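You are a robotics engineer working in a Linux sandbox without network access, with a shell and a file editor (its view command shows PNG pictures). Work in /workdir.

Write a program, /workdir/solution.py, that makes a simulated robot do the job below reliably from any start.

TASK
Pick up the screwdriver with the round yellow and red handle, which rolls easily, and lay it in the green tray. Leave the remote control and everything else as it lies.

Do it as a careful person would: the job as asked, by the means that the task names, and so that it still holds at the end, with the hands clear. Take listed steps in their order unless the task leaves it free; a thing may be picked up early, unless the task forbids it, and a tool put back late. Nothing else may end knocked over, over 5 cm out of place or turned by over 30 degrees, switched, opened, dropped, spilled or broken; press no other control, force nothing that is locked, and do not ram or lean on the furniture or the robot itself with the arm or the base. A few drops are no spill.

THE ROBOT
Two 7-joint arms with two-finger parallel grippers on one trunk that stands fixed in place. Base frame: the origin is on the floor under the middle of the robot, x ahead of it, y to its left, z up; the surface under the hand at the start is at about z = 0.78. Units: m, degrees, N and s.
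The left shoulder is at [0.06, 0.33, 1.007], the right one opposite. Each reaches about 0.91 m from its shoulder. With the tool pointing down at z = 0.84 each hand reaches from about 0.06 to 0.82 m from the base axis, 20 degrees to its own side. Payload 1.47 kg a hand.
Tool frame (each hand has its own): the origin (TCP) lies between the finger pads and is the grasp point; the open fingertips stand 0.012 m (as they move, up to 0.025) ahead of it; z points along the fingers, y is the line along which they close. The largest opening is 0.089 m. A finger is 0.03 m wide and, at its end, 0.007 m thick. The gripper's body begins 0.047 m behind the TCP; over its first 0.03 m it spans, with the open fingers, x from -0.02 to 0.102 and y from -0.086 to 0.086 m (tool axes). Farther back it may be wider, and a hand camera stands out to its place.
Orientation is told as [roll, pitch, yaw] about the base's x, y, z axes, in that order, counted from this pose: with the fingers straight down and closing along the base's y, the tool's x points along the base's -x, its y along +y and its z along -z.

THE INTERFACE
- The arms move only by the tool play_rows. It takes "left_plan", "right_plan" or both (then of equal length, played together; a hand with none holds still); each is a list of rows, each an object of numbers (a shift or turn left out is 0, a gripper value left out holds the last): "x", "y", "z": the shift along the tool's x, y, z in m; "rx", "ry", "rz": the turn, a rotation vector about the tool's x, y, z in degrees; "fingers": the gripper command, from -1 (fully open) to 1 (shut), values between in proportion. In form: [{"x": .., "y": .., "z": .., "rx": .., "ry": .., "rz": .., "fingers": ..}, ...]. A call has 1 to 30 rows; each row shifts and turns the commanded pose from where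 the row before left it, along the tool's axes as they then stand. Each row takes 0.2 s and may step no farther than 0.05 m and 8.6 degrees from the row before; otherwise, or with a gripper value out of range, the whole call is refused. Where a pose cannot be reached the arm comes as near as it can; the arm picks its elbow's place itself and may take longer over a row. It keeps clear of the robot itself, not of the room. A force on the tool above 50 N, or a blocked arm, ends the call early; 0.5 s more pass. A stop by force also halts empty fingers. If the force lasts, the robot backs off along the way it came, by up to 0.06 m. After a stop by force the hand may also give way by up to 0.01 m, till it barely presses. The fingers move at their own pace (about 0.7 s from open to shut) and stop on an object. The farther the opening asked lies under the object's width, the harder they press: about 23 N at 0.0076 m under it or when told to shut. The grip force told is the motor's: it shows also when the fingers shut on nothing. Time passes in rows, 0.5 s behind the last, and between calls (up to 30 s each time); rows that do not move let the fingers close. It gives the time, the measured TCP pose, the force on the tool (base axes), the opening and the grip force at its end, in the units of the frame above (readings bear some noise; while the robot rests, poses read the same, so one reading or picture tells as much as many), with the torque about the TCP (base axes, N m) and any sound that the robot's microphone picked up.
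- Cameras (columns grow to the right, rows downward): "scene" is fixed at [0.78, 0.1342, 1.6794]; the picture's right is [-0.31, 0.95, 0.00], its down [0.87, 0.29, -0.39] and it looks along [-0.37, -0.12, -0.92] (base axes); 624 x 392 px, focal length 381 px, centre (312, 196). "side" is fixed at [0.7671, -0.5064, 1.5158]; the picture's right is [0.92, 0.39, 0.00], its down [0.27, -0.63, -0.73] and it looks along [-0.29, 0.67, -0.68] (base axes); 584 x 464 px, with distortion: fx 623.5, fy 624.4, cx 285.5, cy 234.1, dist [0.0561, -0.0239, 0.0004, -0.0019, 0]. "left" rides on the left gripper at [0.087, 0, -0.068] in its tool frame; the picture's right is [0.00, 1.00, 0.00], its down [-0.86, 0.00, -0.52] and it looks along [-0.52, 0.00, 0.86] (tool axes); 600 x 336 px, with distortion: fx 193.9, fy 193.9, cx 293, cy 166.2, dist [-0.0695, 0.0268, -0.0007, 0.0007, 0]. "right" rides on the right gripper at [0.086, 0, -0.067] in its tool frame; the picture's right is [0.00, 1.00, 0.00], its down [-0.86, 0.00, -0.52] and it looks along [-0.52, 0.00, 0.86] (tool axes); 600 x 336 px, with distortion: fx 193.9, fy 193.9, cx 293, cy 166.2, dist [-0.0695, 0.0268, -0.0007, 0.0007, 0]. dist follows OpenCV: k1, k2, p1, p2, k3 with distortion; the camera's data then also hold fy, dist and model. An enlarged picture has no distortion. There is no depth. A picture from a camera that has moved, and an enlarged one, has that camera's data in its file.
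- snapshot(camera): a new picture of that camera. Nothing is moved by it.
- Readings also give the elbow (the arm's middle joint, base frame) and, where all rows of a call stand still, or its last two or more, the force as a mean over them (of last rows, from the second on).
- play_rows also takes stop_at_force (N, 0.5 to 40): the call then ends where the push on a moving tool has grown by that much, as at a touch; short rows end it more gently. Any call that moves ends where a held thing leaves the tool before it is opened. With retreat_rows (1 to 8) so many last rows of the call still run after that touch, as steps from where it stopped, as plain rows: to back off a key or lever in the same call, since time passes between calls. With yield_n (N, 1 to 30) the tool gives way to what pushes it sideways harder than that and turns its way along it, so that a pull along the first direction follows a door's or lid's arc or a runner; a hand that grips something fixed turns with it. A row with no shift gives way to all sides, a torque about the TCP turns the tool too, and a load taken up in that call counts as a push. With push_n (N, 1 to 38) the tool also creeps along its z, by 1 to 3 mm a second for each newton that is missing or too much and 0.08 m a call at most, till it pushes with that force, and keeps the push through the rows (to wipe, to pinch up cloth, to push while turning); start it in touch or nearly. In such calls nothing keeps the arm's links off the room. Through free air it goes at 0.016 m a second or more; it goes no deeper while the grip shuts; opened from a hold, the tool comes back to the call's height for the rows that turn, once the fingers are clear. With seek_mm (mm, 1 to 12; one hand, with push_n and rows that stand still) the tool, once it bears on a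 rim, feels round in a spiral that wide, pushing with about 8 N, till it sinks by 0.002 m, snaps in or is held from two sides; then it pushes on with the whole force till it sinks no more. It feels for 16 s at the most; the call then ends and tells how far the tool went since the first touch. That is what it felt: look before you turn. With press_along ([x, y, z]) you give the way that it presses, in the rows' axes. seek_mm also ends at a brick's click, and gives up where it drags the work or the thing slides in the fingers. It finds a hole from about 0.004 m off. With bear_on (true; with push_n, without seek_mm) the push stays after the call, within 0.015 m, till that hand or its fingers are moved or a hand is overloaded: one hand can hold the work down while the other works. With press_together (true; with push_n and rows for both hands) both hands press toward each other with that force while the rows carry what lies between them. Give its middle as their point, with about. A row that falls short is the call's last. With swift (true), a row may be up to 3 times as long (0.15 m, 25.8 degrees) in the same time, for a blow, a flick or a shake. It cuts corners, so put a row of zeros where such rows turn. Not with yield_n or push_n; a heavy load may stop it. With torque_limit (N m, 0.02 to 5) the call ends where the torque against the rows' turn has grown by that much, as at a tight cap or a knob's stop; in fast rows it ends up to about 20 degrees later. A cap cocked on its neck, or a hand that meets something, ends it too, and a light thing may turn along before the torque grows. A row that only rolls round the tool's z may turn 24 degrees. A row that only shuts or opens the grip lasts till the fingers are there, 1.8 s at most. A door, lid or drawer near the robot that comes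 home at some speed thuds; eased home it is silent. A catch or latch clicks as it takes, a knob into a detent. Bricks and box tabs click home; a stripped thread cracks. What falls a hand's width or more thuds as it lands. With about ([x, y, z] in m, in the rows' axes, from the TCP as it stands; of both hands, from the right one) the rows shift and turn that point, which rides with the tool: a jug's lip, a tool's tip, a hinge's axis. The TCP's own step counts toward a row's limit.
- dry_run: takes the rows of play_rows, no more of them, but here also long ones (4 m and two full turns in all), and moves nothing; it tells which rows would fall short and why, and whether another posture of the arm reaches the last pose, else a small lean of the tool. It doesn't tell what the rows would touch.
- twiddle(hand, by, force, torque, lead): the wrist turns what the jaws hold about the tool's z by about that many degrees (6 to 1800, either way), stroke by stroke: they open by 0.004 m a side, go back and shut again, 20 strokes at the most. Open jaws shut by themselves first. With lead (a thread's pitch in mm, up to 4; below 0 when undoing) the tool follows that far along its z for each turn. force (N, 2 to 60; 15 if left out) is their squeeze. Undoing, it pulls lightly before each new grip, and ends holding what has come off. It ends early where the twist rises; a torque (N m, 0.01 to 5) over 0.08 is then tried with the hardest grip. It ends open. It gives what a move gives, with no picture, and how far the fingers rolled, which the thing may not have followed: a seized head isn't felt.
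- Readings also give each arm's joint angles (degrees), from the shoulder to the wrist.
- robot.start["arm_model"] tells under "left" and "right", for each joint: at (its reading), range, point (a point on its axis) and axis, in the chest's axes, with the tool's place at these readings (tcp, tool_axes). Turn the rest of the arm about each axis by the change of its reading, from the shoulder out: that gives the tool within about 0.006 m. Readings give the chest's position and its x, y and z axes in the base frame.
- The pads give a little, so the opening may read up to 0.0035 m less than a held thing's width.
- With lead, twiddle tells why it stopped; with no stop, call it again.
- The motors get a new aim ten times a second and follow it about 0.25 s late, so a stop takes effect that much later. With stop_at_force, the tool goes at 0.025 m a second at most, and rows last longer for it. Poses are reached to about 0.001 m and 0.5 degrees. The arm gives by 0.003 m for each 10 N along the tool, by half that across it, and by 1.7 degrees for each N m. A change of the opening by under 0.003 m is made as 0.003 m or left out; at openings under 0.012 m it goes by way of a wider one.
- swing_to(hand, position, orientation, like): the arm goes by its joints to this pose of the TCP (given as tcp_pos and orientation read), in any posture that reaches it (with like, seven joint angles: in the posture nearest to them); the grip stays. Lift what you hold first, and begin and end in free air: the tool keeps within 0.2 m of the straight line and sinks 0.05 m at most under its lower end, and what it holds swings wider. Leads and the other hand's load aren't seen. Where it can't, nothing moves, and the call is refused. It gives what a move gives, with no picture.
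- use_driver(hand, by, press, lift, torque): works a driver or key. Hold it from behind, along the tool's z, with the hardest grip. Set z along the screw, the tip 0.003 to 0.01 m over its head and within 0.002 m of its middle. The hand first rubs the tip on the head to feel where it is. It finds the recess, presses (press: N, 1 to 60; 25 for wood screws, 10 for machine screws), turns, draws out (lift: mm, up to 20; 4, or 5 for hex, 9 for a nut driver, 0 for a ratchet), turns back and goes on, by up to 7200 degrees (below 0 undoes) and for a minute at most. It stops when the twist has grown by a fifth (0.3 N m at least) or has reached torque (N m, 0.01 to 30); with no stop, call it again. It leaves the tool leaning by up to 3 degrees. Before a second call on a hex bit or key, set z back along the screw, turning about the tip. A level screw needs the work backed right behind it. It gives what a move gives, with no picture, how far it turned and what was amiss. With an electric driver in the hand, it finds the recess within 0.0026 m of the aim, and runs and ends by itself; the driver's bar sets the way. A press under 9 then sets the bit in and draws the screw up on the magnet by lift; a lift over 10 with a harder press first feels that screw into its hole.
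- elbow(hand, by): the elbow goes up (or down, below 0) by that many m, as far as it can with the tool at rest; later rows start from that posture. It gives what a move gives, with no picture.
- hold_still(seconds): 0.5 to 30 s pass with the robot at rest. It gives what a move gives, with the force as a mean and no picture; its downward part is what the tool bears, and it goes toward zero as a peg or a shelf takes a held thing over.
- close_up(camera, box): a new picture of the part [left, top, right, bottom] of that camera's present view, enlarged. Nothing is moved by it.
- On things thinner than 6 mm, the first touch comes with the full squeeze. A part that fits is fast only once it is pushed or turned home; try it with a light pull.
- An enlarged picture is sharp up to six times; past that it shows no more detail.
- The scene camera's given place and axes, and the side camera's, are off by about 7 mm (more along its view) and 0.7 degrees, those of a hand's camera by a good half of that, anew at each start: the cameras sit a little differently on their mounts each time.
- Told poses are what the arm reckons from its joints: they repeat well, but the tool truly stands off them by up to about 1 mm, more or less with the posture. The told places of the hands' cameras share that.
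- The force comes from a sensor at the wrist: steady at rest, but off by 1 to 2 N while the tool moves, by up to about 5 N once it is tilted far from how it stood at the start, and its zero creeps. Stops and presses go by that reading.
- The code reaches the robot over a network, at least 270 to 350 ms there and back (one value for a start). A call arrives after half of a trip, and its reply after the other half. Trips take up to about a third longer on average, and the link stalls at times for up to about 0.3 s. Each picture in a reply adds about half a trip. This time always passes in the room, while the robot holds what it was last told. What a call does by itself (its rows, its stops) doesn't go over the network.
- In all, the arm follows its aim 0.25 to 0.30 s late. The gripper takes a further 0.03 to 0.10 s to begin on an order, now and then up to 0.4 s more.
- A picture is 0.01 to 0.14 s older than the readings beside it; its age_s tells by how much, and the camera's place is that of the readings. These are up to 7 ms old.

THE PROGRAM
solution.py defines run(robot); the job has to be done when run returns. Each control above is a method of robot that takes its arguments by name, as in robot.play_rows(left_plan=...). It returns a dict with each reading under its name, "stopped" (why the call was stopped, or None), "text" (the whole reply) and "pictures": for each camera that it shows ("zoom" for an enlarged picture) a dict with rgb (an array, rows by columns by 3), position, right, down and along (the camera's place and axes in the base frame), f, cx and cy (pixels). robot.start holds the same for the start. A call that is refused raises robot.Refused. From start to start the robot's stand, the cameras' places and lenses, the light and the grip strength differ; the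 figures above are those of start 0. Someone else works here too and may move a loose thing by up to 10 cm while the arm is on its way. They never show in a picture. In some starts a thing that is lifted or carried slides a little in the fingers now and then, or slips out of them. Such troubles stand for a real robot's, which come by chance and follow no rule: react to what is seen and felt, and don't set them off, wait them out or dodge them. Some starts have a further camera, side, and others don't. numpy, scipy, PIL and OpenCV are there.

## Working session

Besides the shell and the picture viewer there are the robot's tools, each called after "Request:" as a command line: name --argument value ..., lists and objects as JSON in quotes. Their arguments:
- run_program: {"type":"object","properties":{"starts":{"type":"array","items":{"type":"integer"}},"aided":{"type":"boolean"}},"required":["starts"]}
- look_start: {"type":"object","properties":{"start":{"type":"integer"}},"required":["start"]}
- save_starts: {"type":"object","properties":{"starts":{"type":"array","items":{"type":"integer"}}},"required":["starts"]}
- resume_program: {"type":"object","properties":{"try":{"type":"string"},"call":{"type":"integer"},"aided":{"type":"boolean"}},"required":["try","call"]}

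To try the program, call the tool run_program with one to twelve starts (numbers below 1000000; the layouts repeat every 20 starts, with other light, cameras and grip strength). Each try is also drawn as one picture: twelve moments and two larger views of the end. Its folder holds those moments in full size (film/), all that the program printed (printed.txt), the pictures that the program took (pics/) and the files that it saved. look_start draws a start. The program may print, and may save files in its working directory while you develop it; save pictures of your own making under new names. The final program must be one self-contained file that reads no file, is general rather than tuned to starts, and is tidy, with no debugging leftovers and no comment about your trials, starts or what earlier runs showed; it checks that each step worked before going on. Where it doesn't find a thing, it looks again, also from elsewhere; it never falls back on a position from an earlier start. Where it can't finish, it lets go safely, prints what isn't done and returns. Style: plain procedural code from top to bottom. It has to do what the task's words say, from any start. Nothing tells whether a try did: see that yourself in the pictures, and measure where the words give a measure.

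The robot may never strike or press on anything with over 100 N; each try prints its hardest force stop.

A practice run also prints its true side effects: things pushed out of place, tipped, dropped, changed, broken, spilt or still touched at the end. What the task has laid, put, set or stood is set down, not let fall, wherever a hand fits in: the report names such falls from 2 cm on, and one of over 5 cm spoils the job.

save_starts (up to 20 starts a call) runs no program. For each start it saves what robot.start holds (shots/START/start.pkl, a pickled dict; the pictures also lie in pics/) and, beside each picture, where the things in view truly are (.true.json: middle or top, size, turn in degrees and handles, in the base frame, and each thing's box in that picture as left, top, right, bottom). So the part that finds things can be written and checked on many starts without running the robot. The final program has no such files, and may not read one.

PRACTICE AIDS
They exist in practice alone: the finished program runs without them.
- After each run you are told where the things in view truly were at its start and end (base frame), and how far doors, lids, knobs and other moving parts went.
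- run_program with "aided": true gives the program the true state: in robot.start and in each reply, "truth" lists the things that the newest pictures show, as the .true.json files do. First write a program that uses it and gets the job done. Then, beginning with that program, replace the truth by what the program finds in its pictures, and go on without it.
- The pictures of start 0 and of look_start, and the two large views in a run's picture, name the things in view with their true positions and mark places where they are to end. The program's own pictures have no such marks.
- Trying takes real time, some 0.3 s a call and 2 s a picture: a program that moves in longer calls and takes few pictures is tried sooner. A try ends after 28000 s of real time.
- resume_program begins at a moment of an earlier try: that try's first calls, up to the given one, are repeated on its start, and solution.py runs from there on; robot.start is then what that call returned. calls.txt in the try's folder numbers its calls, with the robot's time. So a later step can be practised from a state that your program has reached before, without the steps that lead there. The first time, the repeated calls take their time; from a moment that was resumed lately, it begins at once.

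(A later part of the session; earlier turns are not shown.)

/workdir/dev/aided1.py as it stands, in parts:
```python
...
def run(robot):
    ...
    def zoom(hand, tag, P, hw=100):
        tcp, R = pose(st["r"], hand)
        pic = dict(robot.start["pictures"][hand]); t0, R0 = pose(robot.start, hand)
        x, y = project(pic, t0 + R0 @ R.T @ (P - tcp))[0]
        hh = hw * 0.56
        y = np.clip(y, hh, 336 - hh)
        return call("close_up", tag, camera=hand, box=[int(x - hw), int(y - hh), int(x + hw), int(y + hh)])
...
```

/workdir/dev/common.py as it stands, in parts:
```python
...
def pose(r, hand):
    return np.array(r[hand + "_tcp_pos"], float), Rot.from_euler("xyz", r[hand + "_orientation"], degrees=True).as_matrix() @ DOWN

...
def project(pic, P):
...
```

Request:
run_program --starts '[1,2,3]' --aided true

```text
start 1: the program ran to its end; ended at 45 s after 35 calls; force stops 0; side effects: none; picture: runs/003_start1/film.png
truly, at the start (base frame, m): yellow and red screwdriver middle [0.688, 0.007, 0.808], turned -75.0 degrees; ready tray top [0.42, -0.05, 0.783], turned 0.0 degrees; remote control middle [0.708, -0.004, 0.788], turned -83.0 degrees; ready tray middle [0.42, -0.05, 0.8], turned 0.0 degrees; mobile phone middle [0.597, -0.126, 0.784], turned 2.0 degrees; spare phone battery middle [0.6, -0.244, 0.782], turned -88.0 degrees; remote last key middle [0.627, -0.03, 0.797], slid to -0.0 (shut 0.0, open 0.001); remote number zero key middle [0.625, -0.014, 0.797], slid to -0.0 (shut 0.0, open 0.001); remote number nine key middle [0.638, -0.028, 0.797], slid to -0.0 (shut 0.0, open 0.001); glue spreader middle [0.668, -0.161, 0.786], turned -88.0 degrees; remote list key middle [0.623, 0.002, 0.797], slid to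 -0.0 (shut 0.0, open 0.001); remote number eight key middle [0.636, -0.012, 0.797], slid to -0.0 (shut 0.0, open 0.001); remote number six key middle [0.649, -0.027, 0.797], slid to -0.0 (shut 0.0, open 0.001); charger start key middle [0.573, -0.363, 0.797], slid to -0.0 (shut 0.0, open 0.002); remote number seven key middle [0.634, 0.003, 0.797], slid to -0.0 (shut 0.0, open 0.001); remote number five key middle [0.647, -0.011, 0.797], slid to -0.0 (shut 0.0, open 0.001)
truly, at the end (base frame, m): yellow and red screwdriver middle [0.421, -0.051, 0.794], turned -75.0 degrees; ready tray top [0.42, -0.05, 0.783], turned 0.0 degrees; remote control middle [0.708, -0.004, 0.788], turned -83.0 degrees; ready tray middle [0.42, -0.05, 0.8], turned 0.0 degrees; mobile phone middle [0.597, -0.126, 0.784], turned 2.0 degrees; remote last key middle [0.627, -0.03, 0.797], slid to -0.0 (shut 0.0, open 0.001); remote number zero key middle [0.625, -0.014, 0.797], slid to -0.0 (shut 0.0, open 0.001); remote list key middle [0.623, 0.002, 0.797], slid to -0.0 (shut 0.0, open 0.001); remote number nine key middle [0.638, -0.028, 0.797], slid to -0.0 (shut 0.0, open 0.001); remote number eight key middle [0.636, -0.012, 0.797], slid to -0.0 (shut 0.0, open 0.001); remote number seven key middle [0.634, 0.003, 0.797], slid to -0.0 (shut 0.0, open 0.001); white corner bracket middle [0.595, 0.063, 0.781], turned -90.0 degrees; remote number six key middle [0.649, -0.027, 0.797], slid to -0.0 (shut 0.0, open 0.001); remote number five key middle [0.647, -0.011, 0.797], slid to -0.0 (shut 0.0, open 0.001); remote number four key middle [0.646, 0.005, 0.797], slid to -0.0 (shut 0.0, open 0.001); remote number three key middle [0.66, -0.026, 0.797], slid to -0.0 (shut 0.0, open 0.001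)
truly, parts that move: remote last key slides from 0 (shut) to 1 (open) mm: -0 at the start, -0 to -0 on the way, -0 at the end; remote number zero key slides from 0 (shut) to 1 (open) mm: -0 at the start, -0 to -0 on the way, -0 at the end; remote number nine key slides from 0 (shut) to 1 (open) mm: -0 at the start, -0 to -0 on the way, -0 at the end; remote list key slides from 0 (shut) to 1 (open) mm: -0 at the start, -0 to -0 on the way, -0 at the end; remote number eight key slides from 0 (shut) to 1 (open) mm: -0 at the start, -0 to -0 on the way, -0 at the end; remote number six key slides from 0 (shut) to 1 (open) mm: -0 at the start, -0 to -0 on the way, -0 at the end; charger start key slides from 0 (shut) to 2 (open) mm: -0 at the start, -0 to -0 on the way, -0 at the end; remote number seven key slides from 0 (shut) to 1 (open) mm: -0 at the start, -0 to -0 on the way, -0 at the end
go park left [ 0.2 -0.6 -0.7] [0.0, 0.0, -0.1] 0.089 [0.0, 0.2, 0.2] 0.1 None 2.8 []
go overtray right [-0.1  0.5 -0.2] [0.2, -0.1, -74.8] 0.089 [0.0, -0.7, -0.3] 0.0 None 5.7 []
go calib right [ 0.  -0.3 -0.8] [0.0, 0.0, -75.1] 0.089 [0.1, -0.4, 0.3] 0.0 None 7.6 []
go near right [ 0.7  1.  -0.8] [-0.1, 0.0, -75.0] 0.0442 [0.1, 0.0, 0.0] 0.1 None 18.7 []
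go hover right [-0.   0.8 -0.9] [0.0, 0.1, -75.1] 0.0442 [0.2, -0.1, -0.4] 0.1 None 20.5 []
go hover right [ 0.1  0.5 -0.9] [0.0, 0.0, -75.0] 0.0442 [0.3, 0.2, -0.3] 0.0 None 22.4 []
go hover right [-0.1  0.5 -1.2] [0.0, 0.0, -75.1] 0.0442 [0.2, -0.4, -0.6] 0.1 None 24.2 []
go down right [-0.3  0.7 -0.6] [0.0, 0.1, -75.0] 0.0442 [0.4, -0.1, -0.2] 0.1 None 26.9 []
closed 0.0208 27.5 [0.3, 0.0, -0.2]
   truth yellow and red screwdriver [0.688, 0.007, 0.848] -75.0 0
go lift right [ 0.   0.3 -0.6] [0.0, 0.0, -75.1] 0.0208 [0.1, -0.8, -0.8] 27.8 None 31.3 []
   truth yellow and red screwdriver [0.688, 0.007, 0.847] -75.0 0
   truth yellow and red screwdriver [0.42, -0.05, 0.848] -75.0 0
go carry right [-0.1  0.4 -1.1] [0.1, 0.0, -75.0] 0.0208 [0.1, 0.0, -0.9] 27.6 None 35.6 []
   truth yellow and red screwdriver [0.421, -0.05, 0.848] -75.0 0
   truth yellow and red screwdriver [0.421, -0.051, 0.794] -75.0 0
go lower right [ 0.8 -0.7  6.9] [0.0, 0.0, -75.1] 0.0208 [0.3, -0.6, 0.5] 28.0 stopped in row 16 (right hand): the force on the tool changed by as much as was asked; the commanded pose now lies on the row's line, as far along as the tool got 40.1 []
go open right [-0.1  0.3  0. ] [0.0, 0.0, -75.1] 0.0355 [0.0, -0.5, -0.2] 0.0 None 41.4 []
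go up right [-0.4  0.5  0.2] [0.1, 0.1, -75.0] 0.0355 [-0.2, -0.1, -0.4] 0.0 None 43.7 []

start 2: the program ran to its end; ended at 45 s after 35 calls; force stops 0; side effects: none; picture: runs/003_start2/film.png
truly, at the start (base frame, m): yellow and red screwdriver middle [0.638, 0.007, 0.808], turned -75.0 degrees; ready tray top [0.37, -0.05, 0.783], turned 0.0 degrees; remote control middle [0.658, -0.004, 0.788], turned -83.0 degrees; cell tester middle [0.555, 0.265, 0.794], turned -90.0 degrees; cell tester slider middle [0.573, 0.293, 0.807], slid to -0.0 (shut 0.0, open 0.004); white corner bracket middle [0.545, 0.064, 0.781], turned -90.0 degrees; phone battery middle [0.596, 0.126, 0.786], turned -125.0 degrees; heating plate dial middle [0.536, 0.373, 0.811], turned to 0.0 degrees (shut 0.0, open 270.0); opened phone middle [0.607, 0.119, 0.786], turned -125.0 degrees; steel shield plate middle [0.617, 0.156, 0.78], turned -90.0 degrees; spare phone battery middle [0.55, -0.244, 0.782], turned -88.0 degrees; charger start key middle [0.523, -0.363, 0.797], slid to -0.0 (shut 0.0, open 0.002); triple-a cell middle [0.628, 0.265, 0.789], turned -90.0 degrees; remote list key middle [0.573, 0.002, 0.797], slid to -0.0 (shut 0.0, open 0.001); ready tray middle [0.37, -0.05, 0.8], turned 0.0 degrees; mobile phone middle [0.547, -0.126, 0.784], turned 2.0 degrees
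truly, at the end (base frame, m): yellow and red screwdriver middle [0.371, -0.051, 0.794], turned -75.0 degrees; ready tray top [0.37, -0.05, 0.783], turned 0.0 degrees; remote control middle [0.658, -0.004, 0.788], turned -83.0 degrees; ready tray middle [0.37, -0.05, 0.8], turned 0.0 degrees; mobile phone middle [0.547, -0.126, 0.784], turned 2.0 degrees; remote last key middle [0.577, -0.03, 0.797], slid to -0.0 (shut 0.0, open 0.001); remote number zero key middle [0.575, -0.014, 0.797], slid to -0.0 (shut 0.0, open 0.001); remote list key middle [0.573, 0.002, 0.797], slid to -0.0 (shut 0.0, open 0.001); remote number nine key middle [0.588, -0.028, 0.797], slid to -0.0 (shut 0.0, open 0.001); remote number eight key middle [0.586, -0.012, 0.797], slid to -0.0 (shut 0.0, open 0.001); remote number seven key middle [0.584, 0.003, 0.797], slid to -0.0 (shut 0.0, open 0.001); white corner bracket middle [0.545, 0.064, 0.781], turned -90.0 degrees; remote number six key middle [0.599, -0.027, 0.797], slid to -0.0 (shut 0.0, open 0.001); remote number five key middle [0.597, -0.011, 0.797], slid to -0.0 (shut 0.0, open 0.001); remote number four key middle [0.596, 0.005, 0.797], slid to -0.0 (shut 0.0, open 0.001); remote number three key middle [0.61, -0.026, 0.797], slid to -0.0 (shut 0.0, open 0.001)
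truly, parts that move: cell tester slider slides from 0 (shut) to 4 (open) mm: -0 at the start, -0 to -0 on the way, -0 at the end; heating plate dial turns from 0 (shut) to 270 (open) degrees: 0 at the start, 0 to 0 on the way, 0 at the end; charger start key slides from 0 (shut) to 2 (open) mm: -0 at the start, -0 to -0 on the way, -0 at the end; remote list key slides from 0 (shut) to 1 (open) mm: -0 at the start, -0 to -0 on the way, -0 at the end; remote last key slides from 0 (shut) to 1 (open) mm: -0 at the start, -0 to -0 on the way, -0 at the end; remote number nine key slides from 0 (shut) to 1 (open) mm: -0 at the start, -0 to -0 on the way, -0 at the end; remote number zero key slides from 0 (shut) to 1 (open) mm: -0 at the start, -0 to -0 on the way, -0 at the end; remote number seven key slides from 0 (shut) to 1 (open) mm: -0 at the start, -0 to -0 on the way, -0 at the end
go park left [0.9 0.  0.2] [0.0, 0.1, 0.0] 0.0887 [-0.2, -0.2, 0.0] 0.1 None 2.5 []
go overtray right [0.3 0.  0.1] [-0.2, -0.1, -75.3] 0.0887 [0.1, -0.2, 0.3] 0.0 None 5.5 []
go calib right [-0.2 -0.3 -0.2] [-0.2, 0.0, -75.1] 0.0887 [0.7, 0.0, 0.4] 0.0 None 7.5 []
go near right [0.2 0.2 0. ] [-0.3, 0.1, -75.0] 0.045 [0.3, 0.6, 1.1] 0.1 None 18.9 []
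go hover right [0.1 0.5 0.4] [-0.1, 0.0, -75.1] 0.045 [0.2, 0.5, 0.7] 0.1 None 20.6 []
go hover right [-0.3  1.5  0.3] [-0.2, 0.0, -75.0] 0.045 [-0.1, 0.2, 0.0] 0.1 None 22.4 []
go hover right [ 0.   0.3 -0.4] [-0.2, 0.0, -75.1] 0.045 [0.1, -0.1, -0.2] 0.1 None 24.1 []
go down right [-0.3  0.9 -0.4] [-0.1, 0.0, -75.1] 0.045 [0.3, 0.1, 0.2] 0.0 None 27.0 []
closed 0.0208 21.8 [0.4, 0.1, 0.3]
   truth yellow and red screwdriver [0.638, 0.006, 0.847] -75.0 0
go lift right [-0.3 -0.1 -0.1] [-0.2, 0.0, -75.1] 0.0208 [-0.1, -0.2, -0.5] 22.0 None 31.6 []
   truth yellow and red screwdriver [0.638, 0.006, 0.848] -75.0 0
   truth yellow and red screwdriver [0.371, -0.051, 0.846] -75.0 1
go carry right [0.7 0.4 0.4] [-0.1, 0.0, -75.0] 0.0208 [0.6, 0.4, 0.4] 22.1 None 35.9 []
   truth yellow and red screwdriver [0.371, -0.051, 0.797] -75.0 2
go lower right [ 0.7 -0.2 13.9] [-0.1, 0.0, -75.1] 0.0208 [-0.2, -0.3, 1.0] 21.9 stopped in row 14 (right hand): the force on the tool changed by as much as was asked; the commanded pose now lies on the row's line, as far along as the tool got 40.1 []
   truth yellow and red screwdriver [0.371, -0.051, 0.794] -75.0 0
go open right [ 0.   0.1 -0.1] [-0.1, 0.0, -75.1] 0.036 [-0.2, -0.3, 0.7] 0.0 None 41.5 []
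go up right [-0.6  0.5  0.3] [-0.1, 0.0, -75.1] 0.036 [0.1, 0.4, 0.5] 0.1 None 43.8 []

start 3: the program ran to its end; ended at 45 s after 35 calls; force stops 0; side effects: none; picture: runs/003_start3/film.png
truly, at the start (base frame, m): yellow and red screwdriver middle [0.688, 0.057, 0.808], turned -75.0 degrees; ready tray top [0.42, 0.0, 0.783], turned 0.0 degrees; remote control middle [0.708, 0.046, 0.788], turned -83.0 degrees; spare phone battery middle [0.6, -0.194, 0.782], turned -88.0 degrees; charger start key middle [0.573, -0.313, 0.797], slid to -0.0 (shut 0.0, open 0.002); ready tray middle [0.42, 0.0, 0.8], turned 0.0 degrees; mobile phone middle [0.597, -0.076, 0.784], turned 2.0 degrees; battery charger middle [0.635, -0.285, 0.799], turned -90.0 degrees; white corner bracket middle [0.595, 0.113, 0.781], turned -90.0 degrees; glue spreader middle [0.668, -0.111, 0.786], turned -88.0 degrees; cell tester middle [0.605, 0.315, 0.794], turned -90.0 degrees; cell tester slider middle [0.623, 0.343, 0.807], slid to -0.0 (shut 0.0, open 0.004); phone battery middle [0.646, 0.176, 0.786], turned -125.0 degrees; remote last key middle [0.627, 0.02, 0.797], slid to -0.0 (shut 0.0, open 0.001); remote list key middle [0.623, 0.052, 0.797], slid to -0.0 (shut 0.0, open 0.001); heating plate dial middle [0.586, 0.423, 0.811], turned to 0.0 degrees (shut 0.0, open 270.0)
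truly, at the end (base frame, m): yellow and red screwdriver middle [0.421, 0.0, 0.794], turned -75.0 degrees; ready tray top [0.42, 0.0, 0.783], turned 0.0 degrees; remote control middle [0.708, 0.046, 0.788], turned -83.0 degrees; ready tray middle [0.42, 0.0, 0.8], turned 0.0 degrees; mobile phone middle [0.597, -0.076, 0.784], turned 2.0 degrees; remote last key middle [0.627, 0.02, 0.797], slid to -0.0 (shut 0.0, open 0.001); remote number zero key middle [0.625, 0.036, 0.797], slid to -0.0 (shut 0.0, open 0.001); remote list key middle [0.623, 0.052, 0.797], slid to -0.0 (shut 0.0, open 0.001); remote number nine key middle [0.638, 0.022, 0.797], slid to -0.0 (shut 0.0, open 0.001); remote number eight key middle [0.636, 0.038, 0.797], slid to -0.0 (shut 0.0, open 0.001); remote number seven key middle [0.634, 0.053, 0.797], slid to -0.0 (shut 0.0, open 0.001); white corner bracket middle [0.595, 0.113, 0.781], turned -90.0 degrees; remote number six key middle [0.649, 0.023, 0.797], slid to -0.0 (shut 0.0, open 0.001); remote number five key middle [0.647, 0.039, 0.797], slid to -0.0 (shut 0.0, open 0.001); remote number four key middle [0.646, 0.055, 0.797], slid to -0.0 (shut 0.0, open 0.001); remote number three key middle [0.66, 0.024, 0.797], slid to -0.0 (shut 0.0, open 0.001)
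truly, parts that move: charger start key slides from 0 (shut) to 2 (open) mm: -0 at the start, -0 to -0 on the way, -0 at the end; cell tester slider slides from 0 (shut) to 4 (open) mm: -0 at the start, -0 to -0 on the way, -0 at the end; remote last key slides from 0 (shut) to 1 (open) mm: -0 at the start, -0 to -0 on the way, -0 at the end; remote list key slides from 0 (shut) to 1 (open) mm: -0 at the start, -0 to -0 on the way, -0 at the end; heating plate dial turns from 0 (shut) to 270 (open) degrees: 0 at the start, 0 to 0 on the way, 0 at the end; remote number seven key slides from 0 (shut) to 1 (open) mm: -0 at the start, -0 to -0 on the way, -0 at the end; remote number zero key slides from 0 (shut) to 1 (open) mm: -0 at the start, -0 to -0 on the way, -0 at the end; remote number four key slides from 0 (shut) to 1 (open) mm: -0 at the start, -0 to -0 on the way, -0 at the end
go park right [0.2 0.7 0. ] [0.1, -0.1, 0.0] 0.0889 [-0.2, -0.1, -0.1] 0.1 None 1.7 []
go overtray left [-0.  -0.6 -0.5] [0.2, -0.2, 105.1] 0.0889 [-0.1, 0.0, 0.2] 0.2 None 5.4 []
go calib left [ 0.1 -0.2  1. ] [0.1, -0.1, 104.9] 0.0889 [0.1, -0.1, 0.2] 0.1 None 7.2 []
go near left [ 1.  -0.   0.1] [0.3, -0.1, 104.9] 0.0441 [0.0, 0.0, 0.0] 0.0 None 17.8 []
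go hover left [ 1.1 -0.3  0.5] [0.0, 0.0, 104.9] 0.0441 [0.0, 0.1, -0.1] 0.1 None 20.0 []
go hover left [ 0.8 -0.4  0.2] [0.1, 0.0, 104.9] 0.0441 [0.1, 0.6, -0.9] 0.2 None 21.9 []
go hover left [0.4 0.4 0.7] [0.1, -0.1, 104.9] 0.0441 [-0.1, 0.4, -0.2] 0.0 None 23.5 []
go down left [ 1.1 -0.1 -0.1] [0.0, 0.0, 104.9] 0.0441 [0.2, 0.3, 0.1] 0.0 None 27.0 []
   truth yellow and red screwdriver [0.689, 0.057, 0.808] -75.0 0
closed 0.0206 27.4 [0.3, 0.3, 0.0]
   truth yellow and red screwdriver [0.688, 0.057, 0.848] -75.0 0
go lift left [0.4 0.2 0.2] [0.1, -0.1, 104.9] 0.0206 [0.0, 0.0, -1.0] 28.0 None 31.2 []
   truth yellow and red screwdriver [0.689, 0.057, 0.848] -75.0 0
   truth yellow and red screwdriver [0.421, 0.0, 0.849] -75.0 0
go carry left [ 1.2  0.1 -0.4] [0.0, -0.1, 104.9] 0.0206 [-0.1, 0.3, -0.5] 27.6 None 35.3 []
   truth yellow and red screwdriver [0.421, 0.0, 0.848] -75.0 0
   truth yellow and red screwdriver [0.421, 0.0, 0.794] -75.0 0
go lower left [1.5 0.1 7. ] [0.0, 0.0, 104.9] 0.0206 [0.1, 0.3, 0.3] 27.7 stopped in row 16 (left hand): the force on the tool changed by as much as was asked; the commanded pose now lies on the row's line, as far along as the tool got 39.9 []
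go open left [ 0.  -0.1  0. ] [0.0, 0.0, 104.9] 0.0357 [0.2, -0.1, -0.1] 0.0 None 41.2 []
go up left [-0.3 -0.6  0.1] [0.0, 0.0, 104.9] 0.0357 [0.4, 0.1, -0.1] 0.0 None 43.4 []
```

```bash
cd /workdir; cat > dev/show.py <<'E'
import pickle, sys, numpy as np, cv2
def pics(run):
    out=[]
    for name,kw,r in pickle.load(open(run+'/log.pkl','rb')):
        if name=='start': continue
        for c,p in r.get('pictures',{}).items(): out.append((name,p,r))
    return out
def sheet(ims,cols,fn,w=600,h=340):
    ims=list(ims); rows=(len(ims)+cols-1)//cols
    c=np.zeros((rows*h,cols*w,3),np.uint8)
    for i,(t,im) in enumerate(ims):
        s=min(w/im.shape[1],h/im.shape[0]); im=cv2.resize(im,None,fx=s,fy=s,interpolation=cv2.INTER_AREA)[:h,:w,::-1].copy()
        cv2.putText(im,t,(4,14),0,0.5,(255,255,255),1)
        y,x=i//cols*h,i%cols*w; c[y:y+im.shape[0],x:x+im.shape[1]]=im
    cv2.imwrite(fn,c)
if __name__=='__main__':
    sheet([(n,p['rgb']) for n,p,r in pics(sys.argv[1])],3,'dev/v.png',500,280)
E
python3 dev/show.py runs/003_start2
```

```text
(no output)
```

View /workdir/dev/v.png

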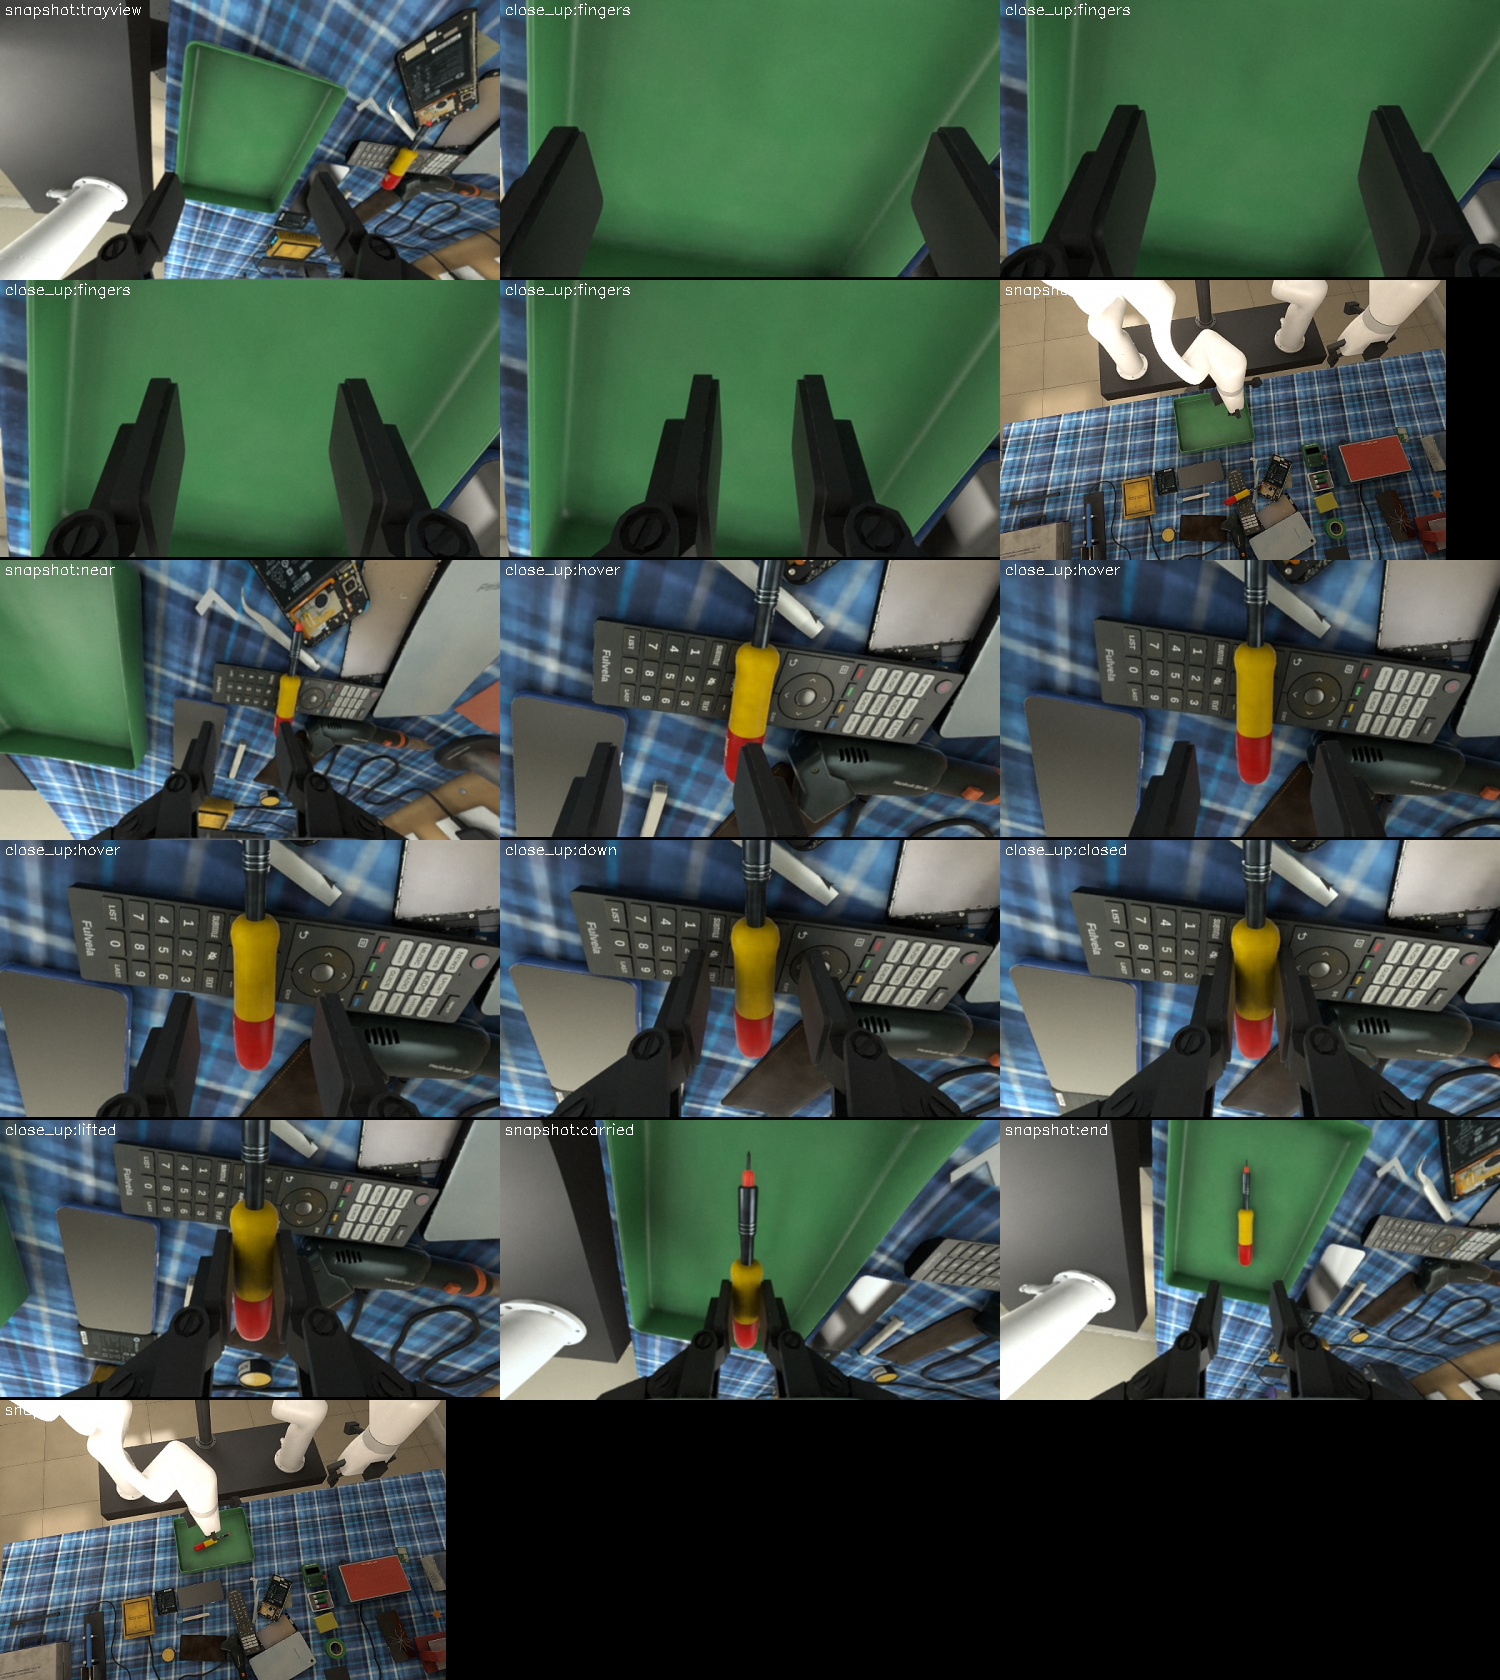

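```bash
cd /workdir; cat > dev/fing.py <<'E'
import sys; sys.path.insert(0,'dev')
from common import *; from show import *
ims=[]
for run in ('runs/003_start1','runs/003_start2','runs/003_start3'):
    L=pickle.load(open(run+'/log.pkl','rb'))
    last=None
    for name,kw,r in L:
        if 'left_tcp_pos' in r: last=r
        if name=='close_up:fingers':
            hand=kw['camera']; p=r['pictures']['zoom']; t,R=pose(last,hand); w=last[hand+'_width']
            tip=np.interp(w,[0,0.0109,0.0221,0.0326,0.0449,0.0666,0.0887],[0.0244,0.0253,0.0252,0.0247,0.0235,0.0196,0.0125])
            print(run,hand,w,np.round(R.T@(p['position']-t),4),np.round(R.T@p['along'],4),p['f'])
            if abs(w-0.062)<0.005:
              for s in (-1,1):
                P=np.array([[0.015,s*w/2,tip],[0.015,s*(w/2+0.007),tip],[-0.015,s*w/2,tip]])
                uv=project(p,t+P@R.T)
                c=uv[0].astype(int); x0,y0=c[0]-50,c[1]-30
                im=cv2.resize(p['rgb'][y0:y0+130,x0:x0+100],None,fx=4,fy=4,interpolation=cv2.INTER_CUBIC)
                for q in uv: cv2.circle(im,tuple(((q-[x0,y0])*4).astype(int)),3,(255,0,0),-1)
                ims.append((run[-6:],im))
sheet(ims,6,'dev/v.png',260,340)
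E
python3 dev/fing.py
```

```text
runs/003_start1 right 0.089 [ 0.0868 -0.0008 -0.0675] [-5.179e-01 -6.000e-04  8.554e-01] 480.4
runs/003_start1 right 0.0621 [ 0.0868 -0.0008 -0.0676] [-5.180e-01 -7.000e-04  8.554e-01] 480.4
runs/003_start1 right 0.0448 [ 0.0868 -0.0008 -0.0676] [-5.179e-01 -7.000e-04  8.554e-01] 480.4
runs/003_start1 right 0.0221 [ 0.0868 -0.0008 -0.0676] [-5.179e-01 -7.000e-04  8.554e-01] 480.4
runs/003_start2 right 0.0887 [ 0.0864  0.0003 -0.0676] [-5.166e-01  5.000e-04  8.563e-01] 481.0
runs/003_start2 right 0.062 [ 0.0865  0.0003 -0.0676] [-5.166e-01  5.000e-04  8.563e-01] 481.0
runs/003_start2 right 0.045 [ 0.0865  0.0003 -0.0676] [-5.166e-01  5.000e-04  8.563e-01] 481.0
runs/003_start2 right 0.022 [ 0.0865  0.0003 -0.0676] [-5.166e-01  5.000e-04  8.563e-01] 481.0
runs/003_start3 left 0.0889 [ 0.0867 -0.0002 -0.0677] [-5.176e-01 -4.000e-04  8.556e-01] 484.1
runs/003_start3 left 0.0619 [ 0.0868 -0.0003 -0.0677] [-5.176e-01 -4.000e-04  8.556e-01] 484.1
runs/003_start3 left 0.0448 [ 0.0867 -0.0002 -0.0677] [-5.176e-01 -4.000e-04  8.556e-01] 484.1
runs/003_start3 left 0.022 [ 0.0867 -0.0002 -0.0677] [-5.176e-01 -4.000e-04  8.556e-01] 484.1
```

View /workdir/dev/v.png

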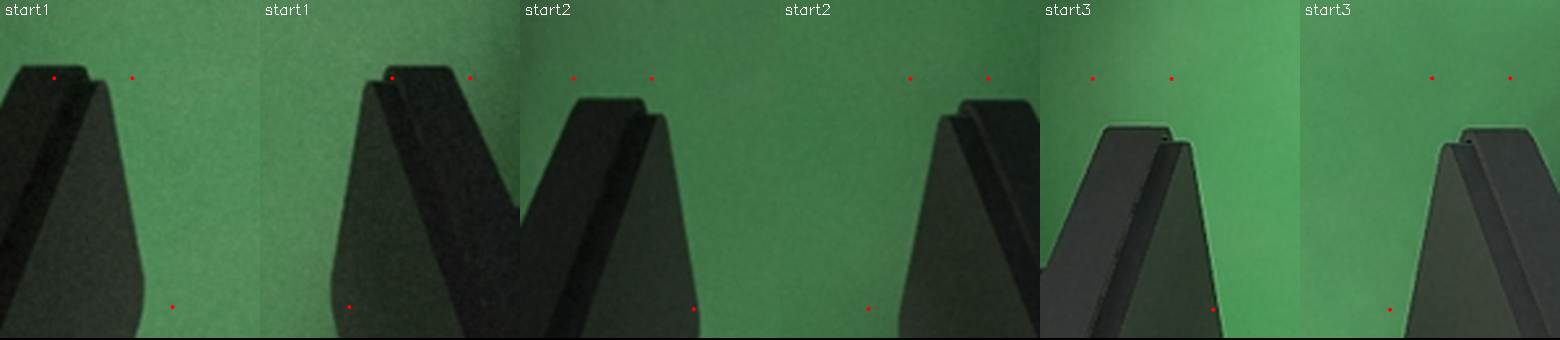

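```bash
cd /workdir; cat > dev/col.py <<'E'
import sys,json; sys.path.insert(0,'dev')
from common import *; from show import *
for i in range(20):
    s=pickle.load(open(f'shots/{i}/start.pkl','rb'))
    line=f'{i:2d} '
    for cam in ('scene','side','left','right'):
        if cam not in s['pictures']: continue
        p=s['pictures'][cam]; hsv=cv2.cvtColor(p['rgb'],cv2.COLOR_RGB2HSV_FULL).astype(float); hsv[...,0]*=360/256
        th={t['name']:t for t in json.load(open(f'shots/{i}/pics/000_{cam}.true.json'))['things'] if 'centre' in t}
        line+=f'| {cam[:2]} '
        if 'yellow and red screwdriver' in th and cam in('scene','side'):
            x0,y0,x1,y1=th['yellow and red screwdriver']['box']; b=hsv[max(0,y0):y1+1,x0:x1+1].reshape(-1,3)
            h=(b[:,0]+60)%360-60
            for m in ((h>-30)&(h<15),(h>30)&(h<90)):
                m=m&(b[:,1]>140)&(b[:,2]>40)
                line+='%3d %3d %3d,'%tuple(np.median(np.c_[h,b[:,1:]][m],0)) if m.sum()>5 else '     -      '
        if 'ready tray' in th:
            uv=project(p,np.array(th['ready tray']['centre'])-[0,0,0.017])[0].astype(int)
            if 5<uv[0]<hsv.shape[1]-5 and 5<uv[1]<hsv.shape[0]-5:
                line+=' T%3d %3d %3d'%tuple(np.median(hsv[uv[1]-4:uv[1]+5,uv[0]-4:uv[0]+5].reshape(-1,3),0))
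            else: line+='      -      '
    print(line)
E
python3 dev/col.py
```

```text
 0 | sc   1 211 152, 46 229 180, T127  97 147| si   2 225 150, 46 240 175, T125  84 150| le  T119 101 120| ri  T127 114 143
 1 | sc   1 213 116, 42 222 134, T123  99 111| si   1 215 169, 45 246 182, T126 106 166| le  T127  98 149| ri  T129 108 145
 2 | sc   2 223 123, 43 225 142, T115  97 104| si   2 216 135, 43 238 140, T118 103 121| le  T118 105 124| ri  T129 113 135
 3 | sc   1 223 129, 46 243 146, T127 110 116| si   2 220 153, 45 247 164, T125 112 143| le  T129 116 170| ri  T126 115 134
 4 | sc   1 221 159, 50 243 186, T135 122 149| si   2 228 167, 46 234 188, T126 116 137| le  T126 100 185| ri  T129 116 185
 5 | sc   1 214 146, 47 231 165, T133 116 121| si   1 224 154, 47 244 186, T130 115 137| le  T130 108 173| ri  T130 111 165
 6 | sc   1 213 154, 45 224 173, T127  72 152| si   1 213 135, 46 215 160, T130  91 135| le  T126 110 139| ri  T123 102 147
 7 | sc   1 215 133, 45 218 147, T120  91 128| si   2 224 115, 43 228 145, T120  98 112| le  T130 122 134| ri  T133 116 129
 8 | sc   1 216 150, 43 220 170, T123  98 123| si   1 215 185, 49 239 203, T132 106 165| le  T130  99 175| ri  T132 117 140
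 9 | sc   1 227 132, 45 237 156, T126  98 123| si   1 211 156, 46 235 174, T135 115 136| le  T126 100 144| ri  T130 116 160
10 | sc   1 221 135, 43 232 159, T118  89 123| si   2 226 128, 42 235 159, T118  92 118| le  T126 119 127| ri  T123 111 120
11 | sc  -2 198 100, 63 241 121, T156 153 106| si   1 216 115, 49 240 136, T137 107 116| le  T130 116 122| ri  T130 110 127
12 | sc   2 226 117, 46 245 144, T123  92 102| si   2 220 137, 46 242 149, T120  83 129| le  T132 124 127| ri  T125 117  73
13 | sc   1 211 162, 46 228 188, T127  92 143| si   2 220 151, 46 231 180, T120  87 139| le  T136 125 139| ri  T132 112 138
14 | sc   1 214 141, 46 238 167, T132 104 134| si   1 219 139, 46 240 165, T132 104 139| le  T132 100 145| ri  T132 114 152
15 | sc   2 222 130, 46 232 153, T122 103 110| si   2 234 105, 42 246 123, T112  89 110| le  T122 113 122| ri  T119 107 121
16 | sc   1 219 131, 45 245 154, T125  99 107| si   1 219 120, 47 241 142, T130  92 115| le  T127 115 118| ri  T135 121 118
17 | sc   1 215 159, 47 222 174,| si   1 194 185, 47 223 204,| le | ri 
18 | sc   2 219 111, 42 232 139, T118  94  99| si   1 222 116, 45 238 138, T129 102 119| le  T123 109 134| ri  T127 115 104
19 | sc   1 221 120, 47 246 133, T133 111 113| si   2 228 144, 42 242 168, T118 100 139| le  T132 111 151| ri  T120 104 123
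```

```bash
cd /workdir; cat > dev/vis.py <<'E'
import cv2
import numpy as np
from scipy.optimize import least_squares
from scipy.spatial.transform import Rotation

UP = np.array([0.0, 0.0, 1.0])
FINGERS_DOWN = np.diag([-1.0, 1.0, -1.0])
TABLE = 0.78
TRAY_HEIGHT = 0.04
HANDLE_RADIUS = 0.0105
HANDLE_LENGTH = 0.089
HANDLE_ROUNDING = 0.008
TIP_AHEAD = ([0.0, 0.011, 0.022, 0.033, 0.045, 0.067, 0.089],
             [0.0250, 0.0253, 0.0252, 0.0247, 0.0235, 0.0196, 0.0125])

def unit(v):
    return v / np.linalg.norm(v, axis=-1, keepdims=True)

def camera_axes(pic):
    return np.array([pic["right"], pic["down"], pic["along"]])

def lens(pic):
    matrix = np.array([[pic["f"], 0, pic["cx"] - 0.5], [0, pic.get("fy", pic["f"]), pic["cy"] - 0.5], [0, 0, 1]])
    return matrix, np.array(pic.get("dist", np.zeros(5)), float)

def rays(pic, pixels):
    flat = cv2.undistortPoints(np.array(pixels, float).reshape(-1, 1, 2), *lens(pic)).reshape(-1, 2)
    return unit(np.c_[flat, np.ones(len(flat))] @ camera_axes(pic))

def on_level(pic, pixels, z):
    way = rays(pic, pixels)
    return pic["position"] + way * ((z - pic["position"][2]) / np.minimum(way[:, 2:], -1e-3))

def project(pic, points):
    local = (np.reshape(points, (-1, 3)) - pic["position"]) @ camera_axes(pic).T
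    depth = np.maximum(local[:, 2:], 1e-3)
    x, y = (local[:, :2] / depth).T
    matrix, (k1, k2, p1, p2, k3) = lens(pic)
    r2 = np.minimum(x * x + y * y, 4.0)
    gain = 1 + r2 * (k1 + r2 * (k2 + r2 * k3))
    bent = np.c_[x * gain + 2 * p1 * x * y + p2 * (r2 + 2 * x * x), y * gain + p1 * (r2 + 2 * y * y) + 2 * p2 * x * y]
    return bent * matrix.diagonal()[:2] + matrix[:2, 2]

def colours(pic):
    hsv = cv2.cvtColor(cv2.GaussianBlur(pic["rgb"], (0, 0), 0.7), cv2.COLOR_RGB2HSV_FULL).astype(float)
    hue, sat, val = (hsv[..., 0] * 360 / 256 + 60) % 360 - 60, hsv[..., 1], hsv[..., 2]
    warm = (hue > -25) & (hue < 78) & (sat > 135) & (val > 25)
    green = (hue > 92) & (hue < 175) & (sat > 42) & (val > 25)
    return warm & (hue < 17), warm & (hue > 29), warm, green

def blobs(mask, least):
    count, labels, stats, _ = cv2.connectedComponentsWithStats(mask.astype(np.uint8))
    return [labels == i for i in np.argsort(-stats[1:, 4]) + 1 if stats[i, 4] >= least]

def grow(mask, by):
    return cv2.dilate(mask.astype(np.uint8), np.ones((2 * by + 1, 2 * by + 1), np.uint8)) > 0

def pixels_of(mask):
    return np.argwhere(mask)[:, ::-1]

def spot_handle(pic, z=TABLE + 0.02, dbg=False):
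    red, yellow, warm, _ = colours(pic)
    least = (0.008 * pic["f"] / (pic["position"][2] - z)) ** 2
    best, best_misfit = None, 0.6
    for cap in blobs(red, least):
        beside = grow(cap, 3)
        for body in blobs(yellow, least):
            if not (body & beside).any():
                continue
            back, front = (on_level(pic, pixels_of(part), z) for part in (cap, body))
            axis = unit(front.mean(0) - back.mean(0))
            across = np.cross(UP, axis)
            sizes = np.array([np.ptp(np.percentile(part @ way, [2, 98])) for way in (axis, across) for part in (back, front)])
            ratios = np.log(np.maximum(sizes, 1e-4) / [0.038, 0.048, 0.02, 0.02])
            misfit = np.abs(ratios - ratios.mean()).max() + 0.7 * abs(ratios.mean())
            if dbg: print('   cand',np.round(back.mean(0),3),np.round(sizes,3),round(misfit,2))
            if misfit < best_misfit:
                both = np.vstack([back, front])
                middle = both.mean(0) + axis * (np.percentile(both @ axis, [2, 98]).mean() - both.mean(0) @ axis)
                mask = cap | body | (warm & beside & grow(body, 3))
                outline = max(cv2.findContours(mask.astype(np.uint8), cv2.RETR_EXTERNAL, cv2.CHAIN_APPROX_NONE)[0], key=len)[:, 0]
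                height, width = mask.shape
                outline = outline[((outline > 0) & (outline < [width - 1, height - 1])).all(1)]
                outline = outline[::max(1, len(outline) // 150)]
                best, best_misfit = {"middle": middle, "axis": axis, "eye": pic["position"], "rays": rays(pic, outline), "misfit": misfit, "outline": outline}, misfit
    return best

def outline_gaps(view, middle, axis, R=None, L=None, rho=None):
    R, L, rho = R or HANDLE_RADIUS, L or HANDLE_LENGTH, rho or HANDLE_ROUNDING
    way, start = view["rays"], view["eye"] - middle
    slant = way @ axis
    along = np.clip((start @ axis - slant * (way @ start)) / np.maximum(1 - slant ** 2, 1e-3), -L / 2 + rho, L / 2 - rho)
    depth = (along * slant - way @ start)[:, None] + np.linspace(-0.005, 0.005, 11)
    points = start + depth[..., None] * way[:, None]
    axial = points @ axis
    a = np.abs(axial) - L / 2 + rho
    r = np.linalg.norm(points - axial[..., None] * axis, axis=-1) - R + rho
    return (np.hypot(np.maximum(a, 0), np.maximum(r, 0)) + np.minimum(np.maximum(a, r), 0) - rho).min(1)

def heading(yaw, pitch=0.0):
    return np.array([np.cos(yaw) * np.cos(pitch), np.sin(yaw) * np.cos(pitch), np.sin(pitch)])

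def fit_handle(views, free=False):
    guess = views[-1]
    def errors(x):
        return np.concatenate([outline_gaps(v, x[:3], heading(x[3], x[4]), *x[6:]) - x[5] for v in views] + [[x[4] * 0.002, x[5]]])
    x = np.r_[guess["middle"], np.arctan2(guess["axis"][1], guess["axis"][0]), 0, 0]
    if free: x = np.r_[x, HANDLE_RADIUS, HANDLE_LENGTH, HANDLE_ROUNDING]
    for loss, scale in (("soft_l1", 0.002), ("cauchy", 0.0005)):
        x = least_squares(errors, x, loss=loss, f_scale=scale, x_scale=([0.01, 0.01, 0.01, 0.2, 0.2, 0.01, .01, .01, .01])[:len(x)], max_nfev=40).x
    worst = max(np.percentile(np.abs(outline_gaps(v, x[:3], heading(x[3], x[4]), *x[6:]) - x[5]), 70) for v in views)
    return x, worst

def tool_pose(reading, hand):
    turn = Rotation.from_euler("xyz", reading[hand + "_orientation"], degrees=True)
    return np.array(reading[hand + "_tcp_pos"], float), turn.as_matrix() @ FINGERS_DOWN

def fingertip_pixels(pic, expected):
    """The middles of the two fingers' upper edges in a picture of them before the green tray."""
    rgb = cv2.GaussianBlur(pic["rgb"].astype(np.float32), (0, 0), 0.6)
    green = rgb[..., 1] - (rgb[..., 0] + rgb[..., 2]) / 2
    mm = pic["f"] / 115
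    found = []
    for u, v in expected:
        left, top = int(u - 16 * mm), int(v - 14 * mm)
        patch = green[max(top, 0):int(v + 16 * mm), max(left, 0):int(u + 16 * mm)]
        ground, dark = np.median(patch[:5]), np.percentile(patch, 4)
        patch = cv2.resize(patch, None, fx=4, fy=4, interpolation=cv2.INTER_LINEAR)
        finger = blobs(patch < (ground + dark) / 2, 100)[0]
        rows = np.flatnonzero(finger.sum(1) > 4 * 2.5 * mm)
        band = pixels_of(finger[:rows[0] + int(4 * 0.6 * mm)])
        found.append([max(left, 0) + (band[:, 0].mean() + 0.5) / 4 - 0.5, max(top, 0) + rows[0] / 4 - 0.5])
    return np.array(found)

def camera_shift(pic, reading, hand, a=0.015, b=0.0047, c=0.0):
    tcp, axes = tool_pose(reading, hand)
    width = reading[hand + "_width"]
    tips = tcp + np.array([[a, side * (width / 2 + b), np.interp(width, *TIP_AHEAD) + c] for side in (-1, 1)]) @ axes.T
    way = rays(pic, fingertip_pixels(pic, project(pic, tips)))
    across = np.eye(3) - way[:, :, None] * way[:, None, :]
    eye = np.linalg.solve(across.sum(0), np.einsum("nij,nj->i", across, tips))
    miss = np.linalg.norm(across[0] @ (eye - tips[0]))
    return camera_axes(pic) @ (eye - pic["position"]), miss
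E
cat > dev/t1.py <<'E'
import sys,json,pickle,time; sys.path.insert(0,'dev')
from vis import *
np.set_printoptions(precision=2,suppress=True,linewidth=200)
for run in ('runs/003_start1','runs/003_start2','runs/003_start3'):
    L=pickle.load(open(run+'/log.pkl','rb'))
    t=[t for t in L[0][2]['truth'] if 'screwdriver' in t['name']][0]
    u=heading(np.radians(t['yaw'])); truth=np.array(t['centre'])+u*(0.074-0.0445)
    last=None; views=[]; sh=[]
    for name,kw,r in L:
        if 'left_tcp_pos' in r: last=r
        if name=='close_up:fingers':
            s,miss=camera_shift(r['pictures']['zoom'],last,kw['camera']); sh.append(s)
            print(run,last[kw['camera']+'_width'],s*1000,round(miss*1000,2))
        if name in('close_up:hover','close_up:down'):
            p=dict(r['pictures']['zoom']); p['position']=p['position']+sh[1]@camera_axes(p)
            v=spot_handle(p,dbg=False); views.append(v)
            t0=time.time();x,w=fit_handle([v])
            print('  single',name,round(v['misfit'],2),(x[:3]-truth)*1000,np.degrees(x[3:5]),x[5:]*1000,round(w*1000,2),round(time.time()-t0,2))
    for free in (False,True):
      for n in (2,3):
        x,w=fit_handle(views[:n],free); print('  multi',n,(x[:3]-truth)*1000,np.degrees(x[3:5]),x[5:]*1000,round(w*1000,2))
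E
python3 dev/t1.py
```

```text
runs/003_start1 0.089 [ 7.23  8.58 12.53] 5.34
runs/003_start1 0.0621 [2.41 1.12 0.53] 0.01
runs/003_start1 0.0448 [2.37 1.09 1.06] 0.03
runs/003_start1 0.0221 [2.39 0.96 0.01] 0.03Traceback (most recent call last):
  File "/workdir/dev/t1.py", line 17, in <module>
    t0=time.time();x,w=fit_handle([v])
                       ~~~~~~~~~~^^^^^
  File "/workdir/dev/vis.py", line 107, in fit_handle
    x = np.r_[guess["middle"], np.arctan2(guess["axis"][1], guess["axis"][0]), 0, 0]
              ~~~~~^^^^^^^^^^
TypeError: 'NoneType' object is not subscriptable
```

```bash
cd /workdir; sed -i 's/dbg=False); views/dbg=True); views/' dev/t1.py; python3 dev/t1.py 2>&1 | head; cat > dev/t2.py <<'E'
import sys,json,pickle,time; sys.path.insert(0,'dev')
from vis import *; from show import *
ims=[]
for run in ('runs/003_start1','runs/003_start3'):
  for name,p,r in pics(run):
    if name in('close_up:hover',):
        red,yellow,warm,green=colours(p)
        im=p['rgb'].copy(); im[warm]=(255,255,255); im[red]=(255,0,0); im[yellow]=(255,255,0)
        ims+=[(name,p['rgb'][:,150:450]),(name,im[:,150:450])]
sheet(ims,6,'dev/v.png',260,290)
E
python3 dev/t2.py
```

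```text
runs/003_start1 0.089 [ 7.23  8.58 12.53] 5.34
runs/003_start1 0.0621 [2.41 1.12 0.53] 0.01
runs/003_start1 0.0448 [2.37 1.09 1.06] 0.03
runs/003_start1 0.0221 [2.39 0.96 0.01] 0.03
   cand [ 0.7  -0.05  0.8 ] [0.03 0.06 0.01 0.03] 0.69
Traceback (most recent call last):
  File "/workdir/dev/t1.py", line 17, in <module>
    t0=time.time();x,w=fit_handle([v])
                       ~~~~~~~~~~^^^^^
  File "/workdir/dev/vis.py", line 107, in fit_handle
```

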